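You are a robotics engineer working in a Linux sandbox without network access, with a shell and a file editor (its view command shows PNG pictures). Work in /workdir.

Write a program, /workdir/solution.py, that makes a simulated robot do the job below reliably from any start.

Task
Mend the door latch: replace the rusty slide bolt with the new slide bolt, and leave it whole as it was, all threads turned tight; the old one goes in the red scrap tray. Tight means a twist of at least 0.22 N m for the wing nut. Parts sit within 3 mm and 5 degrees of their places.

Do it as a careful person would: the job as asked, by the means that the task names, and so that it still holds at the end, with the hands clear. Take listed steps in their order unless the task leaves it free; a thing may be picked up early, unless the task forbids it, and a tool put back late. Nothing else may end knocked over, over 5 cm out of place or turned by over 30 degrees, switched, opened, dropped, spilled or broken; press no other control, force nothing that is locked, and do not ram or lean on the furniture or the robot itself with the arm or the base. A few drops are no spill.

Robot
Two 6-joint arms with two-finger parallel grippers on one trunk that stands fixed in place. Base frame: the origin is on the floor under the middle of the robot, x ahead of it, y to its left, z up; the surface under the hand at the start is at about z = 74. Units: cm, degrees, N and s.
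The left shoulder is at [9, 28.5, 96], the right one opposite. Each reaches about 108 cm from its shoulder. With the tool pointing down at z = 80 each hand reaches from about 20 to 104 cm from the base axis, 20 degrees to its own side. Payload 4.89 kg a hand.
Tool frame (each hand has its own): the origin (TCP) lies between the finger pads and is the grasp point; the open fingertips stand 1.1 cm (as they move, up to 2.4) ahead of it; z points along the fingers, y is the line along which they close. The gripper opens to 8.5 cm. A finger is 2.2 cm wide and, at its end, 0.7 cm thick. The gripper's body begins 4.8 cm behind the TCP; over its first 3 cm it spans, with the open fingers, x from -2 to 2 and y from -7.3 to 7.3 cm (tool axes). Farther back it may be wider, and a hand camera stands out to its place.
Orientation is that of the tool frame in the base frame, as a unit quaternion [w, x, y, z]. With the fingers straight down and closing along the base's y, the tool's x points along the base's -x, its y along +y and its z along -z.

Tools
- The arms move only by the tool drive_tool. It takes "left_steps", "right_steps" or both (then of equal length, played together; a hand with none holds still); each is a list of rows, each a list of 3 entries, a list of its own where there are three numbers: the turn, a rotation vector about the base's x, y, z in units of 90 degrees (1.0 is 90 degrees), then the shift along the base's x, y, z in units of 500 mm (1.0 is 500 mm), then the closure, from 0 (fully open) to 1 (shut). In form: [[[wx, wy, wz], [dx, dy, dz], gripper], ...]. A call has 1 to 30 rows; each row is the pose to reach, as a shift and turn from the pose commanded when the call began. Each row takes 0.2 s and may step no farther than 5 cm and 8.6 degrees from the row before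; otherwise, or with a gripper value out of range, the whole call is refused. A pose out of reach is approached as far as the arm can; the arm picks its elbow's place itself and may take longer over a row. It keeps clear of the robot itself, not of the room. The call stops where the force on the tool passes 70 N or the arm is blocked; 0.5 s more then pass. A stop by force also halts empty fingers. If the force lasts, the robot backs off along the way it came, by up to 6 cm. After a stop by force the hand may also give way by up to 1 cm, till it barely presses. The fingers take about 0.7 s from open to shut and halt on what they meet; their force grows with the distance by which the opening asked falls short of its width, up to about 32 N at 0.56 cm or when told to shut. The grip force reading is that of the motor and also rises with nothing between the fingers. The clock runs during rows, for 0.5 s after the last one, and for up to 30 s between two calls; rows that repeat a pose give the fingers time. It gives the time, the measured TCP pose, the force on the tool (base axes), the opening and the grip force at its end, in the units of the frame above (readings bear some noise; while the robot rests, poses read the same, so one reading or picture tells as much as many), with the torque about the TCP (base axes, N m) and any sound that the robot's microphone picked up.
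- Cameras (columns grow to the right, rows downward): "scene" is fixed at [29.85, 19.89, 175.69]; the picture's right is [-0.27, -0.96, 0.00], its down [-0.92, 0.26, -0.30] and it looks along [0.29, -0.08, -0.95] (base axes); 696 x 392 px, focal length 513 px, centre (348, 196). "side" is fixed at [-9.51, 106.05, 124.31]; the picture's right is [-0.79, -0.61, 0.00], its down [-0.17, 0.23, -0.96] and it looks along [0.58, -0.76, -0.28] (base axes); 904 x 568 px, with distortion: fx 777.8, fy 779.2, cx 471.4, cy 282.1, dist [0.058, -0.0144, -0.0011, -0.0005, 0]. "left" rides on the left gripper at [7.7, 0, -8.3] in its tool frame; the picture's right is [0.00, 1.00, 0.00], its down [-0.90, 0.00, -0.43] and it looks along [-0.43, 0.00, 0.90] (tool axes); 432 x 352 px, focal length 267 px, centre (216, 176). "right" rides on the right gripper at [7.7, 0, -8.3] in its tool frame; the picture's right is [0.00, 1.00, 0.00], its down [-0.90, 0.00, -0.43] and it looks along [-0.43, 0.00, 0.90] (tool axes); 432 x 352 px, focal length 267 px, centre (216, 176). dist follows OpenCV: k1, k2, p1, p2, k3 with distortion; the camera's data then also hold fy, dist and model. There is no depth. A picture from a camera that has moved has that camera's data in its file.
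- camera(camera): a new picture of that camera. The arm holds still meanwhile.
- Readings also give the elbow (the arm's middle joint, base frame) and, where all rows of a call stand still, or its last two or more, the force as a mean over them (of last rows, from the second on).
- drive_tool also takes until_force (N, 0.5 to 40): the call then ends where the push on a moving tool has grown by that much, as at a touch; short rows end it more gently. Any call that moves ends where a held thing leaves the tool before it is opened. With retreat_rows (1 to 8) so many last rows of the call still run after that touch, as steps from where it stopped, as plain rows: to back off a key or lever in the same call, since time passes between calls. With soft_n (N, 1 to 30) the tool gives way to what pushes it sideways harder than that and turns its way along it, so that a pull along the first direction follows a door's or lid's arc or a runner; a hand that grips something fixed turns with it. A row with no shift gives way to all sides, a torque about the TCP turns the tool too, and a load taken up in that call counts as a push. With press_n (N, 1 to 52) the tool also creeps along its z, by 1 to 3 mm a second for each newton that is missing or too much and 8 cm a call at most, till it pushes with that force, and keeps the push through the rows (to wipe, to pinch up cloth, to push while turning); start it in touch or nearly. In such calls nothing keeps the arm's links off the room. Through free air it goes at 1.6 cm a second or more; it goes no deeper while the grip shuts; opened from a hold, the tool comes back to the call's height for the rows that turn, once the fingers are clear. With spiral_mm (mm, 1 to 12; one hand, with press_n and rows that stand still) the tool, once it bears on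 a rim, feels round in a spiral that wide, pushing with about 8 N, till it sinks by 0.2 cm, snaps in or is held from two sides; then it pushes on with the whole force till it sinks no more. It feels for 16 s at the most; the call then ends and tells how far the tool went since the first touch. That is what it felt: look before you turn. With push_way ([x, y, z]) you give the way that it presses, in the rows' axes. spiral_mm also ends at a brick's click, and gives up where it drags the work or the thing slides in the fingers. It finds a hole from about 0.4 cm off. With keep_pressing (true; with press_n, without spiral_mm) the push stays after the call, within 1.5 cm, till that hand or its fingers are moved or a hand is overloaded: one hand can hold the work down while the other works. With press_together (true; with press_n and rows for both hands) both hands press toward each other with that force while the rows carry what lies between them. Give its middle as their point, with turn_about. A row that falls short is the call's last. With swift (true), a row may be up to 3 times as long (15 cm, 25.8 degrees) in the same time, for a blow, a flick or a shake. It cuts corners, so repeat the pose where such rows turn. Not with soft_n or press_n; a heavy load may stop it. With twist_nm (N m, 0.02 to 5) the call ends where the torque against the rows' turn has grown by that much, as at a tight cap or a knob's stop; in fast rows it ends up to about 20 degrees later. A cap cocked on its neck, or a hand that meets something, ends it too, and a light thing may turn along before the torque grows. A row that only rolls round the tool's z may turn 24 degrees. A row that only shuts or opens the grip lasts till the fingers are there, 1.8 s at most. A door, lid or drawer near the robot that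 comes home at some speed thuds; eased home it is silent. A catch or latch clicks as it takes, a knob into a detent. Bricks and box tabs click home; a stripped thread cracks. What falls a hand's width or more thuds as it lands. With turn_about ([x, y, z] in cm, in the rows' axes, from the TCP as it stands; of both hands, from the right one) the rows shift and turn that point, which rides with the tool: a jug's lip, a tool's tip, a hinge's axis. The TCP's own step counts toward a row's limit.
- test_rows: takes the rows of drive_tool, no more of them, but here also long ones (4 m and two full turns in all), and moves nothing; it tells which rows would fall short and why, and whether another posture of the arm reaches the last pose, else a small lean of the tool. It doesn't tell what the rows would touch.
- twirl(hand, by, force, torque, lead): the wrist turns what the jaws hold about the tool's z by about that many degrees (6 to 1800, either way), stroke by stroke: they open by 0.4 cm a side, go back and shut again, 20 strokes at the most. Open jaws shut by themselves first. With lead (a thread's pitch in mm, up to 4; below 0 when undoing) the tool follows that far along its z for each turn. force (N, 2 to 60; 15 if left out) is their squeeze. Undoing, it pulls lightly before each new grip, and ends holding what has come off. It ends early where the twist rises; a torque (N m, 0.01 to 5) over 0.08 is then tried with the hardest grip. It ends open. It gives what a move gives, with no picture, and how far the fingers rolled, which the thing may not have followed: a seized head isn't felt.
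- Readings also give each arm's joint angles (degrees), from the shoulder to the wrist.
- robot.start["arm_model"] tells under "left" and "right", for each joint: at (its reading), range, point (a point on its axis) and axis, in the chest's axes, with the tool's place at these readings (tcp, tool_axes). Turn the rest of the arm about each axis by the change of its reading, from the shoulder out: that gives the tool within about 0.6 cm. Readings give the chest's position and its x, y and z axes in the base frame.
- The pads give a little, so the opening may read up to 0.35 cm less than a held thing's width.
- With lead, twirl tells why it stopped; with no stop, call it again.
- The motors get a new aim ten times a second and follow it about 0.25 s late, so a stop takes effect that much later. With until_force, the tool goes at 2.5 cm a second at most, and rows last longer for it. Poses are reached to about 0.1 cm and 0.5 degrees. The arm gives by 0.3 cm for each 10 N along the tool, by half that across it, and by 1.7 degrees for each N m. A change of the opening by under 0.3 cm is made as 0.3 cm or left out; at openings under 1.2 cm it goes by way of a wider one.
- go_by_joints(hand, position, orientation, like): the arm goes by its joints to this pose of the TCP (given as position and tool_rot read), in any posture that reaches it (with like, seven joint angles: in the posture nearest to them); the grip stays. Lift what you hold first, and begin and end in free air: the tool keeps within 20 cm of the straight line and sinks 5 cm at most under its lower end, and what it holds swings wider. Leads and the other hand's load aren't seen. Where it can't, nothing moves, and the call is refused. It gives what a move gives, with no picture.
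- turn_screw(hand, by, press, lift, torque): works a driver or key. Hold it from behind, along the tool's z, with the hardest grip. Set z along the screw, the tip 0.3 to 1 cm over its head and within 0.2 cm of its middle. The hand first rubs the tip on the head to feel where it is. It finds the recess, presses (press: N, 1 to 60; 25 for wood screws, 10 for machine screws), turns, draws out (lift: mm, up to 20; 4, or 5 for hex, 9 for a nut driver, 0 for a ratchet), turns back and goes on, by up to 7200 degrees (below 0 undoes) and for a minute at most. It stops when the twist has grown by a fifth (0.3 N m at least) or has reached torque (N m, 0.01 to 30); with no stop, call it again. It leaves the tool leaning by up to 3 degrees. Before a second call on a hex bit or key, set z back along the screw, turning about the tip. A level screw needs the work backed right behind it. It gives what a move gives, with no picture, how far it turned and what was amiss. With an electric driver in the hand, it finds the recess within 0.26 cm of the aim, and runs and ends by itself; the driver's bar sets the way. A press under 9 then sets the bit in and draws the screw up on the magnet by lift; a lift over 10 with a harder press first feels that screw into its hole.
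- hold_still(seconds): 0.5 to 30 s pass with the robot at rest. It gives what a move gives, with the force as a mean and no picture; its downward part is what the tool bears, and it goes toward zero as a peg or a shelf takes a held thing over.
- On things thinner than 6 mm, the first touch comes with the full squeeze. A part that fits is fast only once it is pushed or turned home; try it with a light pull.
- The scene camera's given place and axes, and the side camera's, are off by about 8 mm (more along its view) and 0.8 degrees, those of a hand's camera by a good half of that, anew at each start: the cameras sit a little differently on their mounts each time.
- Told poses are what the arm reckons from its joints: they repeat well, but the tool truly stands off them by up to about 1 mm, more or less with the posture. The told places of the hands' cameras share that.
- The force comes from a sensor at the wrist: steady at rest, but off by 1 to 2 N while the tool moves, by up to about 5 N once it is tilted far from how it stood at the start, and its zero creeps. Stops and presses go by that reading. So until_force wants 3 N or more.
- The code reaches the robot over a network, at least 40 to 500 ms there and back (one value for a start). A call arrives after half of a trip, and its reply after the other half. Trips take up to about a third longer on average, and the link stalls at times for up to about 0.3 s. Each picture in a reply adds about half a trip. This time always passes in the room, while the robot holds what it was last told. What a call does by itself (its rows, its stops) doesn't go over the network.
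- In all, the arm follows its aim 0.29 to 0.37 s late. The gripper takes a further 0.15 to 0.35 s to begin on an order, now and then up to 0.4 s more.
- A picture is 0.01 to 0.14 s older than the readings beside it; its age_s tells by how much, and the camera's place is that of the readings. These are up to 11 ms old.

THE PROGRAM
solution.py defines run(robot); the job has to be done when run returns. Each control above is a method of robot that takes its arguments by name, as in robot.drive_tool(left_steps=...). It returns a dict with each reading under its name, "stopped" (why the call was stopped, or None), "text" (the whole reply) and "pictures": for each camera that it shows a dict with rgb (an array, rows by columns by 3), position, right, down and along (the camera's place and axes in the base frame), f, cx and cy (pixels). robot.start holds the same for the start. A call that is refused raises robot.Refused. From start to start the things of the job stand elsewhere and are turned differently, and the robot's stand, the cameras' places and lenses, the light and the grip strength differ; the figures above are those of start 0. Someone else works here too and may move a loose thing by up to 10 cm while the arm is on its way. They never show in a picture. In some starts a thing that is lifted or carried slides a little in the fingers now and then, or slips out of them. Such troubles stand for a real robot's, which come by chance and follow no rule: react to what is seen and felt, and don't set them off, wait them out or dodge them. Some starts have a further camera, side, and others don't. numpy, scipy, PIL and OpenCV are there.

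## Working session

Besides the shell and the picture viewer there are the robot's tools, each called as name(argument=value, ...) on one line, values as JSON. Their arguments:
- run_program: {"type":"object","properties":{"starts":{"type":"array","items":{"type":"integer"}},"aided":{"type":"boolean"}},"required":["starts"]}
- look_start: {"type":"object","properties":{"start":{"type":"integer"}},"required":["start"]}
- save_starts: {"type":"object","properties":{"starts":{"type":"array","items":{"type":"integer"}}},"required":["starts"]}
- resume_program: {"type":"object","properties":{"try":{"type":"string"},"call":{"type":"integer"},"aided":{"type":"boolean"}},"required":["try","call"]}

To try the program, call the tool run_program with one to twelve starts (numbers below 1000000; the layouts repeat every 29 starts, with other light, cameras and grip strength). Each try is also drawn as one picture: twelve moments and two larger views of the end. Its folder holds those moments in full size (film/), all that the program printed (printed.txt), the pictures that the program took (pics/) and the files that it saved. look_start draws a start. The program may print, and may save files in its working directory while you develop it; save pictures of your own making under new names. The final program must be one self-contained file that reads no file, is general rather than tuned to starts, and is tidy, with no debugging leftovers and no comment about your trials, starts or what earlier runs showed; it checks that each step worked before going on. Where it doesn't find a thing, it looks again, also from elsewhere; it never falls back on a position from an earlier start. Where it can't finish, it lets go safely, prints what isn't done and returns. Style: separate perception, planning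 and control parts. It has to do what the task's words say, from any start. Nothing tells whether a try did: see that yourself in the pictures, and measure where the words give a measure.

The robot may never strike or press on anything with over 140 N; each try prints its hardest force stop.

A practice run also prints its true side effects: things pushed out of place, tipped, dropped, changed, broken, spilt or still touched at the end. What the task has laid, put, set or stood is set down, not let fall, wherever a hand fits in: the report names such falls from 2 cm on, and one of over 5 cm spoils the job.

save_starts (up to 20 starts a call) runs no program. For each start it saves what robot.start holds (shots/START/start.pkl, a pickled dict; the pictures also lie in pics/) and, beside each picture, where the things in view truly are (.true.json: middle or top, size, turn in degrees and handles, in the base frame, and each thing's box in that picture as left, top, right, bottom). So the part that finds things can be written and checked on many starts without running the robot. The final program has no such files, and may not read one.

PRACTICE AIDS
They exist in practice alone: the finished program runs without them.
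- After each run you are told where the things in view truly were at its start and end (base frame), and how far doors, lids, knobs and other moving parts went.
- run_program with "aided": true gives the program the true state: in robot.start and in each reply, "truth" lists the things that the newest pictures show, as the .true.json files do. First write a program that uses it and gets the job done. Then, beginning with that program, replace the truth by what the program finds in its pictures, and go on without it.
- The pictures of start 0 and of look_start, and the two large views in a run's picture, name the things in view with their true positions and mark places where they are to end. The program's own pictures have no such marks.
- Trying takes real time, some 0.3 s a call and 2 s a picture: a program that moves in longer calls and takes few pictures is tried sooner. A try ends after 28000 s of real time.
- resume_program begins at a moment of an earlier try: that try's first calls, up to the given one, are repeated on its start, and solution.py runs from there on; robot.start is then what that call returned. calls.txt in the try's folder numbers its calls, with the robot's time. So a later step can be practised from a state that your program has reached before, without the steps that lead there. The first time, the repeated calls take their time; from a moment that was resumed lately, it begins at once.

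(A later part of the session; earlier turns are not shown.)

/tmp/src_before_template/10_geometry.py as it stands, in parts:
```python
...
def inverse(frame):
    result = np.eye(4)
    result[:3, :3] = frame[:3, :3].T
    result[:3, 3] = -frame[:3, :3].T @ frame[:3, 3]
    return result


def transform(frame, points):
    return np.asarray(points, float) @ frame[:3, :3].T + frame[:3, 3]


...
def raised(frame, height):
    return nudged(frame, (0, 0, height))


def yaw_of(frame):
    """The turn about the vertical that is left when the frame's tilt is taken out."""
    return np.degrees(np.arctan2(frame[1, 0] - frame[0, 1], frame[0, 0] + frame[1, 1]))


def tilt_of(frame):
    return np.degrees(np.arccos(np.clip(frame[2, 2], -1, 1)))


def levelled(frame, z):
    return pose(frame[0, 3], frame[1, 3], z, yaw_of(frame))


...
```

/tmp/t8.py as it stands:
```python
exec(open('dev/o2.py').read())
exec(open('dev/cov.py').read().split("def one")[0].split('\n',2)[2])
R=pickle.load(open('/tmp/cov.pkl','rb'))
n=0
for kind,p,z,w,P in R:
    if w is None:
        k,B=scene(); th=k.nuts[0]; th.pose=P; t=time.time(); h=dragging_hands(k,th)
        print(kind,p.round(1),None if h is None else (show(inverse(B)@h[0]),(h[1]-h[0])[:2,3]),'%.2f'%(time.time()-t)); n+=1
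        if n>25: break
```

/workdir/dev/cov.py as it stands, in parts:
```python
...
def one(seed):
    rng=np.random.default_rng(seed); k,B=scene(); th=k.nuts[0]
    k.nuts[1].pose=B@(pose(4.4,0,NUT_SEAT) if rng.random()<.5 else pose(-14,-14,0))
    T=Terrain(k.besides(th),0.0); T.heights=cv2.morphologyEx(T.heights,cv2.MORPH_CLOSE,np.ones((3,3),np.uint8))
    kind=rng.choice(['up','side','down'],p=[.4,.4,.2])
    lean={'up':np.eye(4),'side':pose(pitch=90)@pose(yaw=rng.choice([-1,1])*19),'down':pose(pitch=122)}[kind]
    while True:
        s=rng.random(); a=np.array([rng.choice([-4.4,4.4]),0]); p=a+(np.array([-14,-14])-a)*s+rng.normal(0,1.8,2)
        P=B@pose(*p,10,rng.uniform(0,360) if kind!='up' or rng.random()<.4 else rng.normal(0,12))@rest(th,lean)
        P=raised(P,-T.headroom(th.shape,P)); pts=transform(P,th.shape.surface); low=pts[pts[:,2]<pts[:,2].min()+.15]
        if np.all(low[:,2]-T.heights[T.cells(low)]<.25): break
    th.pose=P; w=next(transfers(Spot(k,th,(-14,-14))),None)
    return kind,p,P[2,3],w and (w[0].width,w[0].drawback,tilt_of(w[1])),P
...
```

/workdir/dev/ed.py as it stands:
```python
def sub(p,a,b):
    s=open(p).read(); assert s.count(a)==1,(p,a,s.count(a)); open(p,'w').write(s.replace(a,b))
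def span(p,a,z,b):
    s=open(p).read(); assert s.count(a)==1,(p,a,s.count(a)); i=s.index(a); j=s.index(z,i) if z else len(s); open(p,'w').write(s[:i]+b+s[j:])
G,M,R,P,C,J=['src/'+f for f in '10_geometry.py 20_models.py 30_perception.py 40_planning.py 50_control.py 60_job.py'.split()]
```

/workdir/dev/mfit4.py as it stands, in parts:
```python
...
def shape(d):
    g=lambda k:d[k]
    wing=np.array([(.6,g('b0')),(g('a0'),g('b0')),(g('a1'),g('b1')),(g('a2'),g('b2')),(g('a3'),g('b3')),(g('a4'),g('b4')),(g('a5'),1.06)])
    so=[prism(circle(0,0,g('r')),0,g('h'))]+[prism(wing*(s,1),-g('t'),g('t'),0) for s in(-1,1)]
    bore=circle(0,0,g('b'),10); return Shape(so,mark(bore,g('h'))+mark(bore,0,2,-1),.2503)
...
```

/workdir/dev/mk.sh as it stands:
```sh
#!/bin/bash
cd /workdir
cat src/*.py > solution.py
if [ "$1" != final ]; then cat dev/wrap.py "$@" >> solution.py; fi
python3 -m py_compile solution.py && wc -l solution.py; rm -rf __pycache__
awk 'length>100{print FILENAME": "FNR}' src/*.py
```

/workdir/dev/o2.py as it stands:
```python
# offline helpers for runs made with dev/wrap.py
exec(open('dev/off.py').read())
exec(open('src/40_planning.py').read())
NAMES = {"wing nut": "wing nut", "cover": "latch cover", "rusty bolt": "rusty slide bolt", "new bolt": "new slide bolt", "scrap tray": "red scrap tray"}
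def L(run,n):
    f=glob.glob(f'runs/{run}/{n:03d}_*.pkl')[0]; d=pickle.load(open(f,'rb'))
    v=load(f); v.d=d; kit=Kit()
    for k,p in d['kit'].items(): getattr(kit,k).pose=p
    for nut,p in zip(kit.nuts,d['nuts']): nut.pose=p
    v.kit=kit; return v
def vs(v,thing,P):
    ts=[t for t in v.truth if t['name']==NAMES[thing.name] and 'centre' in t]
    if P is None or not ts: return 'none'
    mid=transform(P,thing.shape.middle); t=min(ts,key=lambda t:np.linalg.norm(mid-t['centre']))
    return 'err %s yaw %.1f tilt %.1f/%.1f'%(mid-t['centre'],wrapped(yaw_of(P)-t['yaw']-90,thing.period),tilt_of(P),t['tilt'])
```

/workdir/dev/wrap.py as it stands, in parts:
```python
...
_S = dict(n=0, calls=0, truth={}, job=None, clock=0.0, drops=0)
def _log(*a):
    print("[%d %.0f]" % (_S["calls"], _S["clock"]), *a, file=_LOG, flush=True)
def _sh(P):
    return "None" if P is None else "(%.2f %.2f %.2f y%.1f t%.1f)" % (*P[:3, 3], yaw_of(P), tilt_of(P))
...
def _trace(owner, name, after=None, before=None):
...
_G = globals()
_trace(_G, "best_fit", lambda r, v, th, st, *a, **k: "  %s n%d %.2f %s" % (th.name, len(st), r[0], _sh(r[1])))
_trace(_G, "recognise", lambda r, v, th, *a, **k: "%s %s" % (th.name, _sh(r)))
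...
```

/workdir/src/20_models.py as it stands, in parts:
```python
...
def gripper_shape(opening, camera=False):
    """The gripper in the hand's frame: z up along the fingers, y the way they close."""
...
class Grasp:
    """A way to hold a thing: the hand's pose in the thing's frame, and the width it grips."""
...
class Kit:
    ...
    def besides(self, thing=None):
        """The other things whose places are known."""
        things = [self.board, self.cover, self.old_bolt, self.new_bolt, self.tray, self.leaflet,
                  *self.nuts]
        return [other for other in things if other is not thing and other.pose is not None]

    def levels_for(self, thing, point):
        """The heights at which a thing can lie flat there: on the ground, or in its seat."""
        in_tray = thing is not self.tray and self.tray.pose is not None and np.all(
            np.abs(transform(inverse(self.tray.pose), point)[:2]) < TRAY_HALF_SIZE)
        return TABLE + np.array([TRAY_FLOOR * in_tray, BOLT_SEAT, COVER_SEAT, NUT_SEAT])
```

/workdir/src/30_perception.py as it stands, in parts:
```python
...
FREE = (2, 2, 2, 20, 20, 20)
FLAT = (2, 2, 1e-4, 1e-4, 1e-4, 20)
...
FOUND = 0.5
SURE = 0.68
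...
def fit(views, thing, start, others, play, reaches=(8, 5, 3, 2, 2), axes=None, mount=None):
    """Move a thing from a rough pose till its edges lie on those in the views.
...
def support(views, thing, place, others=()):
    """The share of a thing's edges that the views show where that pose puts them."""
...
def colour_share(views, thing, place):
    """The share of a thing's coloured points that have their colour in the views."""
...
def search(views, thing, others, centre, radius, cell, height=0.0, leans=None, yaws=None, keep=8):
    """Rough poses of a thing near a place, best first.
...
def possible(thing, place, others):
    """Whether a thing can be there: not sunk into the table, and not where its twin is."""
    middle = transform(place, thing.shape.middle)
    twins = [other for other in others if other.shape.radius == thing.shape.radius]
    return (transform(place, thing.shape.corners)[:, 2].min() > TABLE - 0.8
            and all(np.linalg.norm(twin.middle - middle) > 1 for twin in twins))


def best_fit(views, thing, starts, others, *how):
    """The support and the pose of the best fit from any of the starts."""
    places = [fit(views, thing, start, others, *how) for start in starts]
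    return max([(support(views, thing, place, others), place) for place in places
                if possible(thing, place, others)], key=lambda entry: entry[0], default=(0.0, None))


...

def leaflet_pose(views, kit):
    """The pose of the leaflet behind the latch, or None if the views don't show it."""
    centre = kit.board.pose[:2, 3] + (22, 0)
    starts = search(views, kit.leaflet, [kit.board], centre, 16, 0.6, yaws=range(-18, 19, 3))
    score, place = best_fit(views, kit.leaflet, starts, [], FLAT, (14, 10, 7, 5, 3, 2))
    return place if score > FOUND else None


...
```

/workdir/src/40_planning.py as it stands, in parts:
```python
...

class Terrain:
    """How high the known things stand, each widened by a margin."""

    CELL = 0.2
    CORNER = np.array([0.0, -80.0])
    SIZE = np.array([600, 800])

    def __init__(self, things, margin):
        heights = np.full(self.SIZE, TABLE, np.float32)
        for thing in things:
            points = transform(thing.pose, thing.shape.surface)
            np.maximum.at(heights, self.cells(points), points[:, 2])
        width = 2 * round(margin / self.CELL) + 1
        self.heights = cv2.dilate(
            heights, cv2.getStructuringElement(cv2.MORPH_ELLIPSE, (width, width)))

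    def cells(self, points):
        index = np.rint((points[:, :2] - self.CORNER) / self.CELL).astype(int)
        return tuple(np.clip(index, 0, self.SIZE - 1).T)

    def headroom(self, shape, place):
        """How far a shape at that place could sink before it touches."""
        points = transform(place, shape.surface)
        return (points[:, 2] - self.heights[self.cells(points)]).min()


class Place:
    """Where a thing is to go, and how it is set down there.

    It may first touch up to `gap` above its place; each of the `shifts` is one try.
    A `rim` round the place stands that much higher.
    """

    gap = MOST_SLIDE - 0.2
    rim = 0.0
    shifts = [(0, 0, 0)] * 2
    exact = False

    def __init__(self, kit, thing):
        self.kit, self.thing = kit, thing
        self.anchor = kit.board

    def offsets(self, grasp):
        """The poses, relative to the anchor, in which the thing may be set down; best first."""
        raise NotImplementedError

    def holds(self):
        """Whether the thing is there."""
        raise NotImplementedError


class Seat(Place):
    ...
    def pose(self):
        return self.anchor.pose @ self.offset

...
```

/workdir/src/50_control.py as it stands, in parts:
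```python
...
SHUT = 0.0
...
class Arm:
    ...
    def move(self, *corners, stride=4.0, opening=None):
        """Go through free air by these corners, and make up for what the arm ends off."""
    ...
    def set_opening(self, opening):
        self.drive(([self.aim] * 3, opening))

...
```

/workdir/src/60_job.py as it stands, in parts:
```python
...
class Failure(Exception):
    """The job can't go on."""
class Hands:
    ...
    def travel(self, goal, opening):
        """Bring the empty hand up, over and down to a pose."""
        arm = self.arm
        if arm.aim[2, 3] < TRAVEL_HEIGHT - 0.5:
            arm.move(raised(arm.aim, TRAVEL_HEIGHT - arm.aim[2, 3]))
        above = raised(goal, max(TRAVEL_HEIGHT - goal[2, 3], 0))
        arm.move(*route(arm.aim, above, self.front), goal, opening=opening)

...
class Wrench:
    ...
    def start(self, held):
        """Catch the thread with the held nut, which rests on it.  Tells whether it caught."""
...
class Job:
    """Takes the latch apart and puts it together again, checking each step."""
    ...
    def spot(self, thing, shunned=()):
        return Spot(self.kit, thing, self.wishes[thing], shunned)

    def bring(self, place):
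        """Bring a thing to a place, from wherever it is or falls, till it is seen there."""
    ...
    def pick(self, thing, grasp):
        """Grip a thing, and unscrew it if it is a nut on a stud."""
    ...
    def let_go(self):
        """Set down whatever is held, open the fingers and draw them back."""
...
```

```bash
cd /workdir; python3 - <<'E'
exec(open('dev/ed.py').read())
s=open(P).read(); i=s.index('class Terrain:'); j=s.index('class Place:'); T=s[i:j]; open(P,'w').write(s[:i]+s[j:])
open(M,'a').write('\n\n'+T.rstrip()+'\n')
span(R,'def best_fit(','def leaflet_pose(','''def fits(views, thing, starts, others, *how):
    """The support and the pose of each possible fit from the starts."""
    places = [fit(views, thing, start, others, *how) for start in starts]
    return [(support(views, thing, place, others), place) for place in places
            if possible(thing, place, others)]


def best_fit(*problem):
    return max(fits(*problem), key=lambda entry: entry[0], default=(0.0, None))


def recognise(views, thing, kit, centre, expected=None):
    """A thing's pose from views of the ground round a centre, or None.

    It is sought where it is expected, then upright nearby, then as after a fall.
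    """
    small, others = thing.shape.radius < 5, kit.besides(thing)
    cell, terrain = 0.2 if small else 0.35, Terrain(others, 0)

    def candidates():
        yield [] if expected is None else [expected]
        yield search(views, thing, others, centre, 12, cell, 6)
        if thing.leans:
            yield search(views, thing, others, centre, 10, 1.5 * cell, 4, thing.leans, keep=16)

    def merit(entry):
        """Fainter edges will do for a small thing that has its colour and rests on something."""
        score, place = entry
        return score + 0.12 * (small and abs(terrain.headroom(thing.shape, place)) < 0.4
                               and colour_share(views, thing, place) > 0.8)

    found = []
    for starts in candidates():
        found += fits(views, thing, starts, others, FREE)
        if any(score > SURE for score, _ in found):
            break
    best = max(found, key=merit, default=None)
    if best is None or merit(best) < FOUND:
        return None
    score, place = best
    levels = kit.levels_for(thing, place[:3, 3])
    level = levels[np.abs(levels - place[2, 3]).argmin()]
    if tilt_of(place) < 8 and abs(level - place[2, 3]) < (0.6 if level == levels[0] else 0.25):
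        flat = fit(views, thing, levelled(place, level), others, FLAT, (5, 3, 2, 2))
        if support(views, thing, flat, others) > score - (0.12 if level == levels[0] else 0.05):
            return flat
    return place


''')
sub('dev/wrap.py','''_trace(_G, "best_fit", lambda r, v, th, st, *a, **k: "  %s n%d %.2f %s" % (th.name, len(st), r[0], _sh(r[1])))''',
'''def _top(r): return max(r, key=lambda e: e[0], default=(0, None))
_trace(_G, "fits", lambda r, v, th, st, *a, **k: "  %s n%d %.2f %s" % (th.name, len(st), _top(r)[0], _sh(_top(r)[1])))''')
E
grep -n "best_fit(" src/*.py; sed -i 's/pose(4.4,0,NUT_SEAT) if rng.random()<.5 else pose(-14,-14,0)/pose(4.4,0,NUT_SEAT) if rng.random()<.3 else pose(-22,-14,0)/' dev/cov.py; time python3 dev/cov.py 240; python3 /tmp/t8.py | awk '{print $1,$2,$3,$4,$NF}' | grep -c None
```

```text
src/30_perception.py:334:def best_fit(*problem):
src/30_perception.py:380:    score, place = best_fit(views, kit.leaflet, starts, [], FLAT, (14, 10, 7, 5, 3, 2))
src/30_perception.py:391:        return best_fit([view], thing, starts, (), play, (7, 4, 3, 2, 2), view.hand)
src/60_job.py:109:        _, place = best_fit(overviews, latch, starts, (), FLAT)
src/60_job.py:174:            score, place = best_fit(views, board, [self.hands.latch_for[self.hands.arm.side]],
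src/60_job.py:403:        score, seen = best_fit([arm.look()], thing, [thing.pose], others, play, (5, 3, 2))
src/60_job.py:428:            score, seen = best_fit([arm.look()], thing, [centred], others, play, (5, 3, 2))
up 84 none 3 [((1.67, 0, 0), 33), ((4.1, 0, 0), 31), ((0.3, 0, 0), 15), (None, 3), ((4.1, 1, 0), 2)]
    [((-10.3, -5.5), 16), ((-2.1, -2.0), -46), ((-2.4, -1.8), -35)]
side 110 none 20 [((3.8, 1, 20), 52), (None, 20), ((3.8, 1, 40), 14), ((2.0, 0, 40), 8), ((4.1, 1, 20), 7), ((1.9, 0, 40), 3), ((4.0, 1, 20), 3), ((4.0, 1, 40), 2), ((4.1, 1, 40), 1)]
    [((-5.5, -7.5), -26), ((-10.6, -4.0), 99), ((-11.0, -11.9), 125), ((-10.2, -11.9), 157), ((2.6, -2.3), 57), ((-9.8, -11.9), 156), ((-10.9, -5.8), -101), ((-11.3, -8.6), 141), ((-11.2, -8.7), 84), ((-11.9, -10.4), -48), ((3.0, 3.0), -108), ((-11.0, -10.9), 76), ((-11.6, -12.5), -51), ((-11.5, -0.9), -86), ((-10.1, -10.2), -114), ((-5.4, -3.8), -19)]
down 46 none 13 [((4.1, 0, 20), 16), (None, 13), ((4.1, 0, 80), 9), ((4.1, 0, 60), 7), ((4.1, 1, 20), 1)]
    [((-11.9, -12.5), -62), ((-11.9, -7.0), -66), ((-5.4, -1.7), 52), ((-12.4, -7.5), -95), ((2.4, 3.8), -62), ((-10.5, -9.3), 139), ((-11.5, -12.9), -74), ((-13.2, -12.8), -80), ((-10.3, -8.2), 142), ((-11.7, -12.2), -63), ((-12.5, -13.0), -85), ((-10.1, -6.2), 137), ((-3.3, -4.2), 102)]
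0
real	1m32.800s
user	3m3.844s
sys	0m0.424s
```

```bash
cd /workdir; cat > dev/tumble.py <<'E'


# ---- practice only: tumble a nut near the latch again and again, to exercise the recovery ----
_improvised = improvised_grasps
def improvised_grasps(thing, terrain):
    for g in _improvised(thing, terrain):
        off = np.degrees(np.arccos(min(1, abs(g.hand[1, 1]))))
        if g.width > 3 and off > 11 and _VAR["half"]: continue
        yield g
_VAR = dict(half=False)
def _tumble(self):
    kit, hands, nut = self.kit, self.hands, self.kit.nuts[0]
    rng = np.random.default_rng(int(abs(hands.robot.start["left_position"][0]) * 1000) + _SEED)
    self.bring(self.spot(nut))
    while _S["clock"] < _UNTIL:
        place = self.spot(nut); _VAR["half"] = rng.random() < 0.5
        try:
            flip = rng.choice([-1, 1])
            for g in [Grasp(pose(0, 0, 1.5, yaw, 28 * flip) @ pose(z=1.7), (0, 0, 1.5), 4.1) for yaw in (0, 180)]:
                if abs(yaw_of(nut.pose @ g.hand)) <= 90: break
            self.pick(nut, g); arm = hands.arm
            s = rng.random() ** 0.5; a = np.array([-2.0, 0]); p = a + (np.array([-16, -10]) - a) * s + rng.normal(0, 1.5, 2)
            hand = pose(*transform(kit.board.pose, (*p, 14)), rng.uniform(-100, 100), -flip * rng.uniform(30, 42))
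            terrain = Terrain(kit.besides(nut), 1.0)
            low = raised(hand, max(0.8 - terrain.headroom(nut.shape, hand @ self.held), 0.5 - terrain.headroom(gripper_shape(5.5, True), hand)))
            hands.travel(low, SHUT); nut.pose = arm.hand @ self.held; self.held = None
            arm.set_opening(5.5); arm.move(raised(arm.aim, 5))
            _log("INJECT", _sh(inverse(kit.board.pose) @ nut.pose), _VAR)
        except Setback as e:
            _log("harness setback", e); self.let_go()
        t = _S["clock"]
        self.bring(self.spot(nut))
        _log("RECOVERED in %.0f s" % (_S["clock"] - t))
    raise Failure("harness done")
Job.steps = lambda self: [("survey", self.finder.survey), ("tumble", lambda: _tumble(self))]
_trace(Job, "drag_clear", lambda r, s, th: "DRAG")
_SEED, _UNTIL = 1, 900
E
dev/mk.sh dev/tumble.py
```

```text
1827 solution.py
```

run_program(starts=[332,333,334,335,336,337,338,339,340,341,342,343], aided=true)

```text
start 332: the program ran to its end; ended at 918 s after 607 calls; force stops 0; side effects: none; picture: runs/018_start332/film.png
truly, at the start (base frame, cm): new slide bolt middle [62.1, 26.6, 76.0], turned 144.0 degrees; latch cover middle [69.5, -5.0, 78.7], turned -90.0 degrees; wing nut middle [65.1, -5.0, 78.8], turned -90.0 degrees; wing nut middle [73.9, -5.0, 78.8], turned -90.0 degrees; rusty slide bolt middle [69.5, -4.2, 78.6], turned -90.0 degrees; red scrap tray top [70.5, -32.5, 74.4], turned -90.0 degrees; red scrap tray middle [70.5, -32.5, 75.5], turned -90.0 degrees; leaflet middle [92.0, 6.3, 87.3], turned -81.0 degrees
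truly, at the end (base frame, cm): new slide bolt middle [62.1, 26.6, 76.0], turned 144.0 degrees; latch cover middle [69.5, -5.0, 78.8], turned -90.0 degrees; wing nut middle [57.6, -12.9, 75.1], turned 55.0 degrees; wing nut middle [73.9, -5.0, 78.8], turned -90.0 degrees; rusty slide bolt middle [69.5, -4.2, 78.6], turned -90.0 degrees; red scrap tray top [70.5, -32.5, 74.4], turned -90.0 degrees
wing nut: the fingers met something on their way down
wing nut: it slipped in the fingers
Stopped: harness done.  Not done: tumble.
calls 607 clock 917.5 pics 128

start 333: the program ran to its end; ended at 953 s after 639 calls; force stops 0; side effects: none; picture: runs/018_start333/film.png
truly, at the start (base frame, cm): new slide bolt middle [66.8, 34.0, 76.0], turned -119.0 degrees; latch cover middle [64.5, -5.0, 78.7], turned -90.0 degrees; wing nut middle [60.1, -5.0, 78.8], turned -90.0 degrees; wing nut middle [68.9, -5.0, 78.8], turned -90.0 degrees; rusty slide bolt middle [64.5, -4.2, 78.6], turned -90.0 degrees; red scrap tray top [65.5, -32.5, 74.4], turned -90.0 degrees; red scrap tray middle [65.5, -32.5, 75.5], turned -90.0 degrees; leaflet middle [89.4, -1.9, 87.3], turned -88.0 degrees
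truly, at the end (base frame, cm): new slide bolt middle [66.8, 34.0, 76.0], turned -119.0 degrees; latch cover middle [64.5, -5.0, 78.8], turned -90.0 degrees; wing nut middle [42.5, -19.0, 75.1], turned 91.0 degrees; wing nut middle [68.9, -5.0, 78.8], turned -90.0 degrees; rusty slide bolt middle [64.5, -4.2, 78.6], turned -90.0 degrees; red scrap tray top [65.5, -32.5, 74.4], turned -90.0 degrees; red scrap tray middle [65.5, -32.5, 75.5], turned -90.0 degrees
wing nut: it slipped in the fingers
wing nut: it slipped in the fingers
wing nut: it slipped in the fingers
wing nut: it slipped in the fingers
wing nut: it slipped in the fingers
Stopped: harness done.  Not done: tumble.
calls 639 clock 952.7 pics 142

start 334: the program ran to its end; ended at 948 s after 637 calls; force stops 0; side effects: none; picture: runs/018_start334/film.png
truly, at the start (base frame, cm): new slide bolt middle [46.7, 9.2, 76.0], turned -40.0 degrees; latch cover middle [74.5, -10.0, 78.7], turned -90.0 degrees; wing nut middle [70.1, -10.0, 78.8], turned -90.0 degrees; wing nut middle [78.9, -10.0, 78.8], turned -90.0 degrees; rusty slide bolt middle [74.5, -9.2, 78.6], turned -90.0 degrees; red scrap tray top [75.5, -37.5, 74.4], turned -90.0 degrees; red scrap tray middle [75.5, -37.5, 75.5], turned -90.0 degrees; leaflet middle [97.0, 0.6, 87.3], turned -92.0 degrees
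truly, at the end (base frame, cm): new slide bolt middle [46.7, 9.2, 76.0], turned -40.0 degrees; latch cover middle [74.5, -10.0, 78.8], turned -90.0 degrees; wing nut middle [52.5, -24.0, 75.1], turned -179.0 degrees; wing nut middle [78.9, -10.0, 78.8], turned -90.0 degrees; rusty slide bolt middle [74.5, -9.2, 78.6], turned -90.0 degrees; red scrap tray top [75.5, -37.5, 74.4], turned -90.0 degrees
wing nut: it slipped in the fingers
wing nut: the fingers missed it
Stopped: harness done.  Not done: tumble.
calls 637 clock 947.7 pics 137

start 335: the program ran to its end; ended at 976 s after 592 calls; force stops 0; side effects: none; picture: runs/018_start335/film.png
truly, at the start (base frame, cm): new slide bolt middle [69.7, 28.2, 76.0], turned 94.0 degrees; latch cover middle [79.5, 0.0, 78.7], turned -90.0 degrees; wing nut middle [75.1, 0.0, 78.8], turned -90.0 degrees; wing nut middle [83.9, 0.0, 78.8], turned -90.0 degrees; rusty slide bolt middle [79.5, 0.8, 78.6], turned -90.0 degrees; red scrap tray top [80.5, -27.5, 74.4], turned -90.0 degrees; red scrap tray middle [80.5, -27.5, 75.5], turned -90.0 degrees
truly, at the end (base frame, cm): new slide bolt middle [69.7, 28.2, 76.0], turned 94.0 degrees; latch cover middle [79.5, 0.0, 78.8], turned -90.0 degrees; wing nut middle [57.5, -13.9, 75.1], turned 45.0 degrees; wing nut middle [83.9, 0.0, 78.8], turned -90.0 degrees; rusty slide bolt middle [79.6, 0.8, 78.6], turned -90.0 degrees; red scrap tray top [80.5, -27.5, 74.4], turned -90.0 degrees
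wing nut: the wing nut is not between the fingers
wing nut: the fingers missed it
wing nut: the fingers missed it
wing nut: the fingers missed it
wing nut: the fingers met something on their way down
Stopped: harness done.  Not done: tumble.
calls 592 clock 975.5 pics 125

start 336: the program ran to its end; ended at 917 s after 533 calls; force stops 0; side effects: none; picture: runs/018_start336/film.png
truly, at the start (base frame, cm): new slide bolt middle [52.6, 33.3, 76.0], turned -110.0 degrees; latch cover middle [69.5, -5.0, 78.7], turned -90.0 degrees; wing nut middle [65.1, -5.0, 78.8], turned -90.0 degrees; wing nut middle [73.9, -5.0, 78.8], turned -90.0 degrees; rusty slide bolt middle [69.5, -4.2, 78.6], turned -90.0 degrees; red scrap tray top [70.5, -32.5, 74.4], turned -90.0 degrees; red scrap tray middle [70.5, -32.5, 75.5], turned -90.0 degrees; leaflet middle [94.7, 0.7, 87.3], turned -88.0 degrees
truly, at the end (base frame, cm): new slide bolt middle [52.6, 33.3, 76.0], turned -110.0 degrees; latch cover middle [69.5, -5.0, 78.8], turned -90.0 degrees; wing nut middle [56.8, -13.5, 75.1], turned 164.0 degrees; wing nut middle [73.9, -5.0, 78.8], turned -90.0 degrees; rusty slide bolt middle [69.5, -4.2, 78.6], turned -90.0 degrees; red scrap tray top [70.5, -32.5, 74.4], turned -90.0 degrees
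wing nut: it slipped in the fingers
Stopped: harness done.  Not done: tumble.
calls 533 clock 916.8 pics 118

start 337: the program ran to its end; ended at 919 s after 624 calls; force stops 0; side effects: none; picture: runs/018_start337/film.png
truly, at the start (base frame, cm): new slide bolt middle [60.7, 35.3, 76.0], turned -175.0 degrees; latch cover middle [64.5, 5.0, 78.7], turned -90.0 degrees; wing nut middle [60.1, 5.0, 78.8], turned -90.0 degrees; wing nut middle [68.9, 5.0, 78.8], turned -90.0 degrees; rusty slide bolt middle [64.5, 5.8, 78.6], turned -90.0 degrees; red scrap tray top [65.5, -22.5, 74.4], turned -90.0 degrees; red scrap tray middle [65.5, -22.5, 75.5], turned -90.0 degrees; leaflet middle [87.8, 8.9, 87.3], turned -96.0 degrees
truly, at the end (base frame, cm): new slide bolt middle [60.7, 35.3, 76.0], turned -175.0 degrees; latch cover middle [64.5, 5.0, 78.8], turned -90.0 degrees; wing nut middle [52.9, 0.7, 75.1], turned -51.0 degrees; wing nut middle [68.9, 5.0, 78.8], turned -90.0 degrees; rusty slide bolt middle [64.5, 5.8, 78.6], turned -90.0 degrees; red scrap tray top [65.5, -22.5, 74.4], turned -90.0 degrees
wing nut: it slipped in the fingers
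wing nut: it slipped in the fingers
Stopped: harness done.  Not done: tumble.
calls 624 clock 919.0 pics 136

start 338: the program ran to its end; ended at 990 s after 554 calls; force stops 0; side effects: none; picture: runs/018_start338/film.png
truly, at the start (base frame, cm): new slide bolt middle [90.7, 35.3, 76.0], turned -41.0 degrees; latch cover middle [74.5, 5.0, 78.7], turned -90.0 degrees; wing nut middle [70.1, 5.0, 78.8], turned -90.0 degrees; wing nut middle [78.9, 5.0, 78.8], turned -90.0 degrees; rusty slide bolt middle [74.5, 5.8, 78.6], turned -90.0 degrees; red scrap tray top [75.5, -22.5, 74.4], turned -90.0 degrees; red scrap tray middle [75.5, -22.5, 75.5], turned -90.0 degrees
truly, at the end (base frame, cm): new slide bolt middle [90.7, 35.3, 76.0], turned -41.0 degrees; latch cover middle [74.5, 5.0, 78.8], turned -90.0 degrees; wing nut middle [51.4, -9.3, 75.1], turned -147.0 degrees; wing nut middle [78.9, 5.0, 78.8], turned -90.0 degrees; rusty slide bolt middle [74.5, 5.8, 78.6], turned -90.0 degrees; red scrap tray top [75.5, -22.5, 74.4], turned -90.0 degrees
wing nut: the fingers missed it
wing nut: the fingers missed it
wing nut: it slipped in the fingers
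wing nut: the fingers missed it
wing nut: it slipped in the fingers
Stopped: harness done.  Not done: tumble.
calls 554 clock 989.5 pics 121

start 339: the program ran to its end; ended at 958 s after 802 calls; force stops 0; side effects: none; picture: runs/018_start339/film.png
truly, at the start (base frame, cm): new slide bolt middle [53.4, 28.0, 76.0], turned 31.0 degrees; latch cover middle [64.5, 5.0, 78.7], turned -90.0 degrees; wing nut middle [60.1, 5.0, 78.8], turned -90.0 degrees; wing nut middle [68.9, 5.0, 78.8], turned -90.0 degrees; rusty slide bolt middle [64.5, 5.8, 78.6], turned -90.0 degrees; red scrap tray top [65.5, -22.5, 74.4], turned -90.0 degrees; red scrap tray middle [65.5, -22.5, 75.5], turned -90.0 degrees; leaflet middle [90.6, 15.6, 87.3], turned -92.0 degrees
truly, at the end (base frame, cm): new slide bolt middle [53.4, 28.0, 76.0], turned 31.0 degrees; latch cover middle [64.5, 5.0, 78.8], turned -90.0 degrees; wing nut middle [42.9, -9.1, 75.1], turned 93.0 degrees; wing nut middle [68.9, 5.0, 78.8], turned -90.0 degrees; rusty slide bolt middle [64.5, 5.8, 78.6], turned -90.0 degrees; red scrap tray top [65.5, -22.5, 74.4], turned -90.0 degrees
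wing nut: it slipped in the fingers
Stopped: harness done.  Not done: tumble.
calls 802 clock 958.0 pics 106

start 340: the program ran to its end; ended at 908 s after 484 calls; force stops 0; side effects: none; picture: runs/018_start340/film.png
truly, at the start (base frame, cm): new slide bolt middle [37.0, 25.8, 76.0], turned -24.0 degrees; latch cover middle [64.5, 10.0, 78.7], turned -90.0 degrees; wing nut middle [60.1, 10.0, 78.8], turned -90.0 degrees; wing nut middle [68.9, 10.0, 78.8], turned -90.0 degrees; rusty slide bolt middle [64.5, 10.8, 78.6], turned -90.0 degrees; red scrap tray top [65.5, -17.5, 74.4], turned -90.0 degrees; red scrap tray middle [65.5, -17.5, 75.5], turned -90.0 degrees; leaflet middle [87.0, 15.6, 87.3], turned -80.0 degrees
truly, at the end (base frame, cm): new slide bolt middle [37.0, 25.8, 76.0], turned -24.0 degrees; latch cover middle [64.5, 10.0, 78.8], turned -90.0 degrees; wing nut middle [52.3, -1.7, 75.1], turned -163.0 degrees; wing nut middle [68.9, 10.0, 78.8], turned -90.0 degrees; rusty slide bolt middle [64.5, 10.8, 78.6], turned -90.0 degrees; red scrap tray top [65.5, -17.5, 74.4], turned -90.0 degrees
Stopped: harness done.  Not done: tumble.
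calls 484 clock 908.1 pics 107

start 341: the program ran to its end; ended at 912 s after 477 calls; force stops 0; side effects: none; picture: runs/018_start341/film.png
truly, at the start (base frame, cm): new slide bolt middle [73.2, 24.5, 76.0], turned 176.0 degrees; latch cover middle [64.5, -5.0, 78.7], turned -90.0 degrees; wing nut middle [60.1, -5.0, 78.8], turned -90.0 degrees; wing nut middle [68.9, -5.0, 78.8], turned -90.0 degrees; rusty slide bolt middle [64.5, -4.2, 78.6], turned -90.0 degrees; red scrap tray top [65.5, -32.5, 74.4], turned -90.0 degrees; red scrap tray middle [65.5, -32.5, 75.5], turned -90.0 degrees; leaflet middle [90.6, -7.2, 87.3], turned -89.0 degrees
truly, at the end (base frame, cm): new slide bolt middle [73.2, 24.5, 76.0], turned 176.0 degrees; latch cover middle [64.5, -5.0, 78.8], turned -90.0 degrees; wing nut middle [42.8, -19.2, 75.1], turned 45.0 degrees; wing nut middle [68.9, -5.0, 78.8], turned -90.0 degrees; rusty slide bolt middle [64.5, -4.2, 78.6], turned -90.0 degrees; red scrap tray top [65.5, -32.5, 74.4], turned -90.0 degrees; red scrap tray middle [65.5, -32.5, 75.5], turned -90.0 degrees
wing nut: the fingers missed it
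wing nut: the fingers missed it
wing nut: the fingers missed it
wing nut: the fingers missed it
wing nut: the fingers missed it
wing nut: the wing nut is not between the fingers
wing nut: the fingers missed it
wing nut: it slipped in the fingers
wing nut: the fingers missed it
wing nut: the fingers missed it
Stopped: harness done.  Not done: tumble.
calls 477 clock 911.7 pics 95

start 342: the program ran to its end; ended at 929 s after 664 calls; force stops 0; side effects: none; picture: runs/018_start342/film.png
truly, at the start (base frame, cm): new slide bolt middle [54.0, 26.0, 76.0], turned 80.0 degrees; latch cover middle [69.5, 0.0, 78.7], turned -90.0 degrees; wing nut middle [65.1, 0.0, 78.8], turned -90.0 degrees; wing nut middle [73.9, 0.0, 78.8], turned -90.0 degrees; rusty slide bolt middle [69.5, 0.8, 78.6], turned -90.0 degrees; red scrap tray top [70.5, -27.5, 74.4], turned -90.0 degrees; red scrap tray middle [70.5, -27.5, 75.5], turned -90.0 degrees; leaflet middle [92.2, 8.4, 87.3], turned -86.0 degrees
truly, at the end (base frame, cm): new slide bolt middle [54.0, 26.0, 76.0], turned 80.0 degrees; latch cover middle [69.5, 0.0, 78.8], turned -90.0 degrees; wing nut middle [47.1, -14.1, 75.1], turned -75.0 degrees; wing nut middle [73.9, 0.0, 78.8], turned -90.0 degrees; rusty slide bolt middle [69.5, 0.8, 78.6], turned -90.0 degrees; red scrap tray top [70.5, -27.5, 74.4], turned -90.0 degrees
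wing nut: the fingers missed it
wing nut: the fingers missed it
wing nut: the fingers missed it
wing nut: it slipped in the fingers
wing nut: it slipped in the fingers
wing nut: it slipped in the fingers
Stopped: harness done.  Not done: tumble.
calls 664 clock 928.5 pics 146

start 343: the program ran to its end; ended at 917 s after 580 calls; force stops 0; side effects: none; picture: runs/018_start343/film.png
truly, at the start (base frame, cm): new slide bolt middle [55.9, 21.3, 76.0], turned 38.0 degrees; latch cover middle [74.5, 0.0, 78.7], turned -90.0 degrees; wing nut middle [70.1, 0.0, 78.8], turned -90.0 degrees; wing nut middle [78.9, 0.0, 78.8], turned -90.0 degrees; rusty slide bolt middle [74.5, 0.8, 78.6], turned -90.0 degrees; red scrap tray top [75.5, -27.5, 74.4], turned -90.0 degrees; red scrap tray middle [75.5, -27.5, 75.5], turned -90.0 degrees
truly, at the end (base frame, cm): new slide bolt middle [55.9, 21.3, 76.0], turned 38.0 degrees; latch cover middle [74.5, 0.0, 78.8], turned -90.0 degrees; wing nut middle [52.4, -13.1, 75.1], turned 145.0 degrees; wing nut middle [78.9, 0.0, 78.8], turned -90.0 degrees; rusty slide bolt middle [74.5, 0.8, 78.6], turned -90.0 degrees; red scrap tray top [75.5, -27.5, 74.4], turned -90.0 degrees
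wing nut: it slipped in the fingers
wing nut: it slipped in the fingers
wing nut: it slipped in the fingers
wing nut: it slipped in the fingers
Stopped: harness done.  Not done: tumble.
calls 580 clock 916.6 pics 118
```

```bash
cd /workdir; python3 dev/tb.py 018 | grep -v "^ \* \S* \S* @([0-9,.-]* t[0-9])\( g[0-9.]*/t0 @(\S* t0)\)\? OK" | cut -c1-520; grep -c RECOVERED runs/018*/log.txt | tr '\n' ' '
```

```text
== runs/018_start332

 * [133 219] @(54,-17,1.0 t100) DRAG @(53,-16,0.9 t97) g3.9/t39 @(48,-19,0.0 t0) OK 88
 * [250 393] @(64,-13,3.1 t68) g4.1/t9 @(48,-19,0.0 t0) OK 42
 * [317 489] @(58,-11,0.8 t89) DRAG @(58,-11,0.9 t88) g1.9/t53 !pick:MET @(58,-11,0.8 t88) DRAG @(56,-12,0.8 t90) g3.9/t16 @(48,-20,0.0 t0) OK 137
 * [435 669] @(59,-10,0.9 t96) DRAG @(56,-9,1.0 t95) g4.0/t22 !put:SLIP @(45,-20,0.8 t89) g4.0/t31 @(48,-19,0.0 t0) OK 119
== runs/018_start333

 * [119 221] @(49,-11,1.4 t120) g4.1/t29 !put:SLIP @(47,-13,0.9 t96) g3.9/t22 @(43,-19,0.0 t0) OK 87
 * [201 324] @(52,-12,0.9 t87) DRAG @(50,-12,0.9 t89) g4.0/t15 @(43,-19,0.0 t0) OK 89
 * [266 434] @(51,-14,0.9 t97) g4.0/t23 !put:SLIP @(45,-15,0.8 t86) g4.0/t38 @(42,-19,0.0 t0) OK 81
 * [359 560] @(53,-19,0.9 t86) g4.1/t36 !put:SLIP @(52,-19,0.7 t88) g3.9/t40 !put:SLIP @(52,-22,0.8 t85) DRAG @(50,-21,0.7 t89) g1.9/t55 @(43,-19,0.8 t91) g3.9/t32 !put:SLIP @(36,-22,1.3 t122) g4.1/t31 @(43,-19,0.0 t0) OK 239
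== runs/018_start334

 * [152 253] @(70,-17,3.3 t97) DRAG @(70,-17,3.2 t93) DRAG @(69,-18,3.3 t97) DRAG @(69,-18,3.3 t91) g4.0/t47 !put:SLIP @(72,-19,2.3 t2) g4.1/t0 @(52,-24,0.0 t0) OK 167
 * [269 437] @(63,-19,1.0 t94) g3.9/t21 @(52,-24,0.0 t0) OK 52
 * [324 507] @(61,-18,0.9 t90) g3.9/t39 !pick:MISS @(59,-17,0.9 t91) g3.9/t18 @(54,-23,0.0 t0) OK 81
 * [396 608] @(62,-15,1.4 t122) g4.1/t30 @(53,-24,0.0 t0) OK 50
 * [509 767] @(62,-15,0.8 t90) g4.0/t39 @(52,-24,0.0 t0) OK 51
 * [598 895] @(60,-14,1.2 t122) g4.1/t30 @(52,-24,0.0 t0) OK 49
== runs/018_start335

 * [145 290] @(69,-1,0.4 t24) g1.7/t0 @(58,-14,0.0 t0) OK 59
 * [219 409] @(62,-5,0.8 t86) g4.0/t27 @(58,-14,0.0 t0) OK 68
 * [331 576] @(65,-7,0.8 t90) g3.9/t16 @(58,-13,0.0 t0) OK 77
 * [453 764] @(65,-14,0.8 t92) g3.9/t43 !pick:MISS @(64,-13,0.7 t89) g3.9/t31 !pick:MISS @(66,-13,0.8 t89) g4.0/t41 @(57,-13,0.0 t0) OK 114
 * [539 899] @(79,-1,3.7 t0) g0.3/t0 !pick:MET @(79,-1,3.7 t0) g4.1/t0 @(58,-14,0.0 t0) OK 72
== runs/018_start336

 * [120 248] @(55,-7,0.7 t92) DRAG @(55,-7,0.8 t90) g4.0/t42 !put:SLIP @(49,-18,0.7 t88) g4.0/t40 @(47,-19,0.0 t0) OK 124
 * [252 468] @(59,-15,1.0 t98) g4.0/t40 @(48,-19,0.0 t0) OK 56
 * [354 635] @(54,-18,1.4 t122) g4.1/t31 @(48,-19,0.0 t0) OK 50
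 * [395 705] @(56,-12,0.8 t88) g4.0/t53 @(49,-19,0.7 t90) g4.0/t41 @(48,-18,0.0 t0) OK 102
== runs/018_start337

 * [174 274] @(54,2,0.9 t97) g3.8/t39 !put:SLIP @(45,-10,0.0 t0) OK 57
 * [231 353] @(52,-7,0.8 t86) DRAG @(50,-6,0.9 t95) g4.0/t37 @(43,-9,0.0 t0) OK 94
 * [319 491] @(52,-1,0.7 t93) g4.0/t19 !put:SLIP @(45,-9,0.9 t90) g4.0/t41 @(42,-9,0.0 t0) OK 80
 * [472 707] @(54,1,1.1 t97) g4.1/t24 @(43,-9,0.0 t0) OK 50
== runs/018_start338

 * [120 263] @(59,-6,0.7 t90) DRAG @(57,-7,0.8 t89) g4.0/t31 @(53,-9,0.0 t0) OK 98
 * [185 389] @(59,2,1.1 t96) g3.8/t32 !pick:MISS @(59,-0,0.7 t90) g3.9/t31 !pick:MISS @(61,1,0.8 t85) g3.9/t17 !put:SLIP @(53,-4,0.7 t88) g3.9/t30 !pick:MISS @(52,-3,1.0 t99) g3.9/t40 @(53,-8,0.0 t0) OK 221
 * [380 699] @(61,-1,0.8 t87) g4.0/t36 !put:SLIP @(58,-2,0.9 t94) g4.0/t21 @(53,-10,0.0 t0) OK 105
 * [455 826] @(69,-3,3.0 t78) g1.9/t54 @(54,-8,1.3 t124) g4.1/t88 @(53,-9,0.8 t88) g3.9/t19 @(51,-9,0.0 t0) OK 158
== runs/018_start339

 * [152 276] @(57,-4,4.1 t155) g1.6/t118 @(43,-9,1.3 t121) g4.1/t29 @(43,-9,0.0 t0) OK 101
 * [230 398] @(52,2,1.3 t120) DRAG @(50,4,0.7 t87) DRAG @(47,4,0.7 t89) g4.0/t30 @(43,-9,0.0 t0) OK 163
 * [453 585] @(59,-3,3.1 t79) g4.1/t43 !put:SLIP @(46,-7,0.9 t93) g4.0/t35 @(43,-9,0.0 t0) OK 95
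 * [528 701] @(50,-5,0.8 t90) DRAG @(47,-4,0.8 t88) g3.9/t15 @(42,-9,0.0 t0) OK 133
 * [741 854] @(52,7,0.9 t91) DRAG @(50,7,0.9 t97) g4.0/t38 @(43,-9,0.0 t0) OK 99
== runs/018_start340

== runs/018_start341

 * [233 454] @(53,-6,1.3 t125) DRAG @(53,-6,1.3 t124) DRAG @(53,-5,0.7 t78) g3.9/t27 !pick:MISS @(51,-5,0.9 t95) g4.0/t22 !put:SLIP @(44,-18,0.7 t87) g3.9/t39 !pick:MISS @(44,-18,0.0 t0) OK 199
 * [420 813] @(52,-13,0.9 t89) g3.9/t38 !pick:MISS @(50,-12,1.3 t120) g4.1/t28 @(43,-19,0.0 t0) OK 93
== runs/018_start342

 * [134 226] @(56,-9,1.0 t91) g4.0/t17 @(48,-15,0.0 t0) OK 48
 * [397 574] @(55,-8,0.9 t95) g4.0/t22 !pick:MISS @(57,-9,0.9 t92) g4.1/t29 !pick:MISS @(56,-10,1.0 t90) g4.1/t27 !pick:MISS @(56,-11,0.8 t88) g4.1/t40 !put:SLIP @(57,-11,0.8 t87) g4.1/t51 !put:SLIP @(58,-11,1.3 t123) DRAG @(56,-11,0.8 t90) g3.9/t39 @(46,-14,0.0 t0) OK 214
 * [576 808] @(57,-5,1.0 t89) g4.1/t25 !put:SLIP @(58,-5,1.0 t89) g1.9/t55 @(49,-14,0.7 t85) g4.0/t36 @(47,-14,0.0 t0) OK 116
== runs/018_start343

 * [156 266] @(63,-3,0.8 t56) DRAG @(61,-3,0.8 t91) g4.0/t17 !put:SLIP @(58,-8,0.0 t0) OK 85
 * [231 371] @(58,-4,0.9 t97) g4.0/t39 !put:SLIP @(55,-15,0.7 t87) g4.0/t39 @(53,-13,0.0 t0) OK 103
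 * [317 498] @(63,-11,0.9 t91) DRAG @(61,-11,0.9 t98) g4.0/t40 @(52,-14,0.0 t0) OK 91
 * [439 679] @(54,-8,0.7 t89) DRAG @(51,-7,0.9 t91) g4.0/t41 !put:SLIP @(51,-7,0.8 t91) DRAG @(48,-6,0.8 t92) g4.0/t43 @(52,-14,0.0 t0) OK 152
 * [536 850] @(61,-7,0.8 t89) g4.0/t15 @(52,-13,0.0 t0) OK 60
runs/018_start332/log.txt:11 runs/018_start333/log.txt:9 runs/018_start334/log.txt:10 runs/018_start335/log.txt:10 runs/018_start336/log.txt:12 runs/018_start337/log.txt:14 runs/018_start338/log.txt:5 runs/018_start339/log.txt:6 runs/018_start340/log.txt:20 runs/018_start341/log.txt:3 runs/018_start342/log.txt:10 runs/018_start343/log.txt:7 
```

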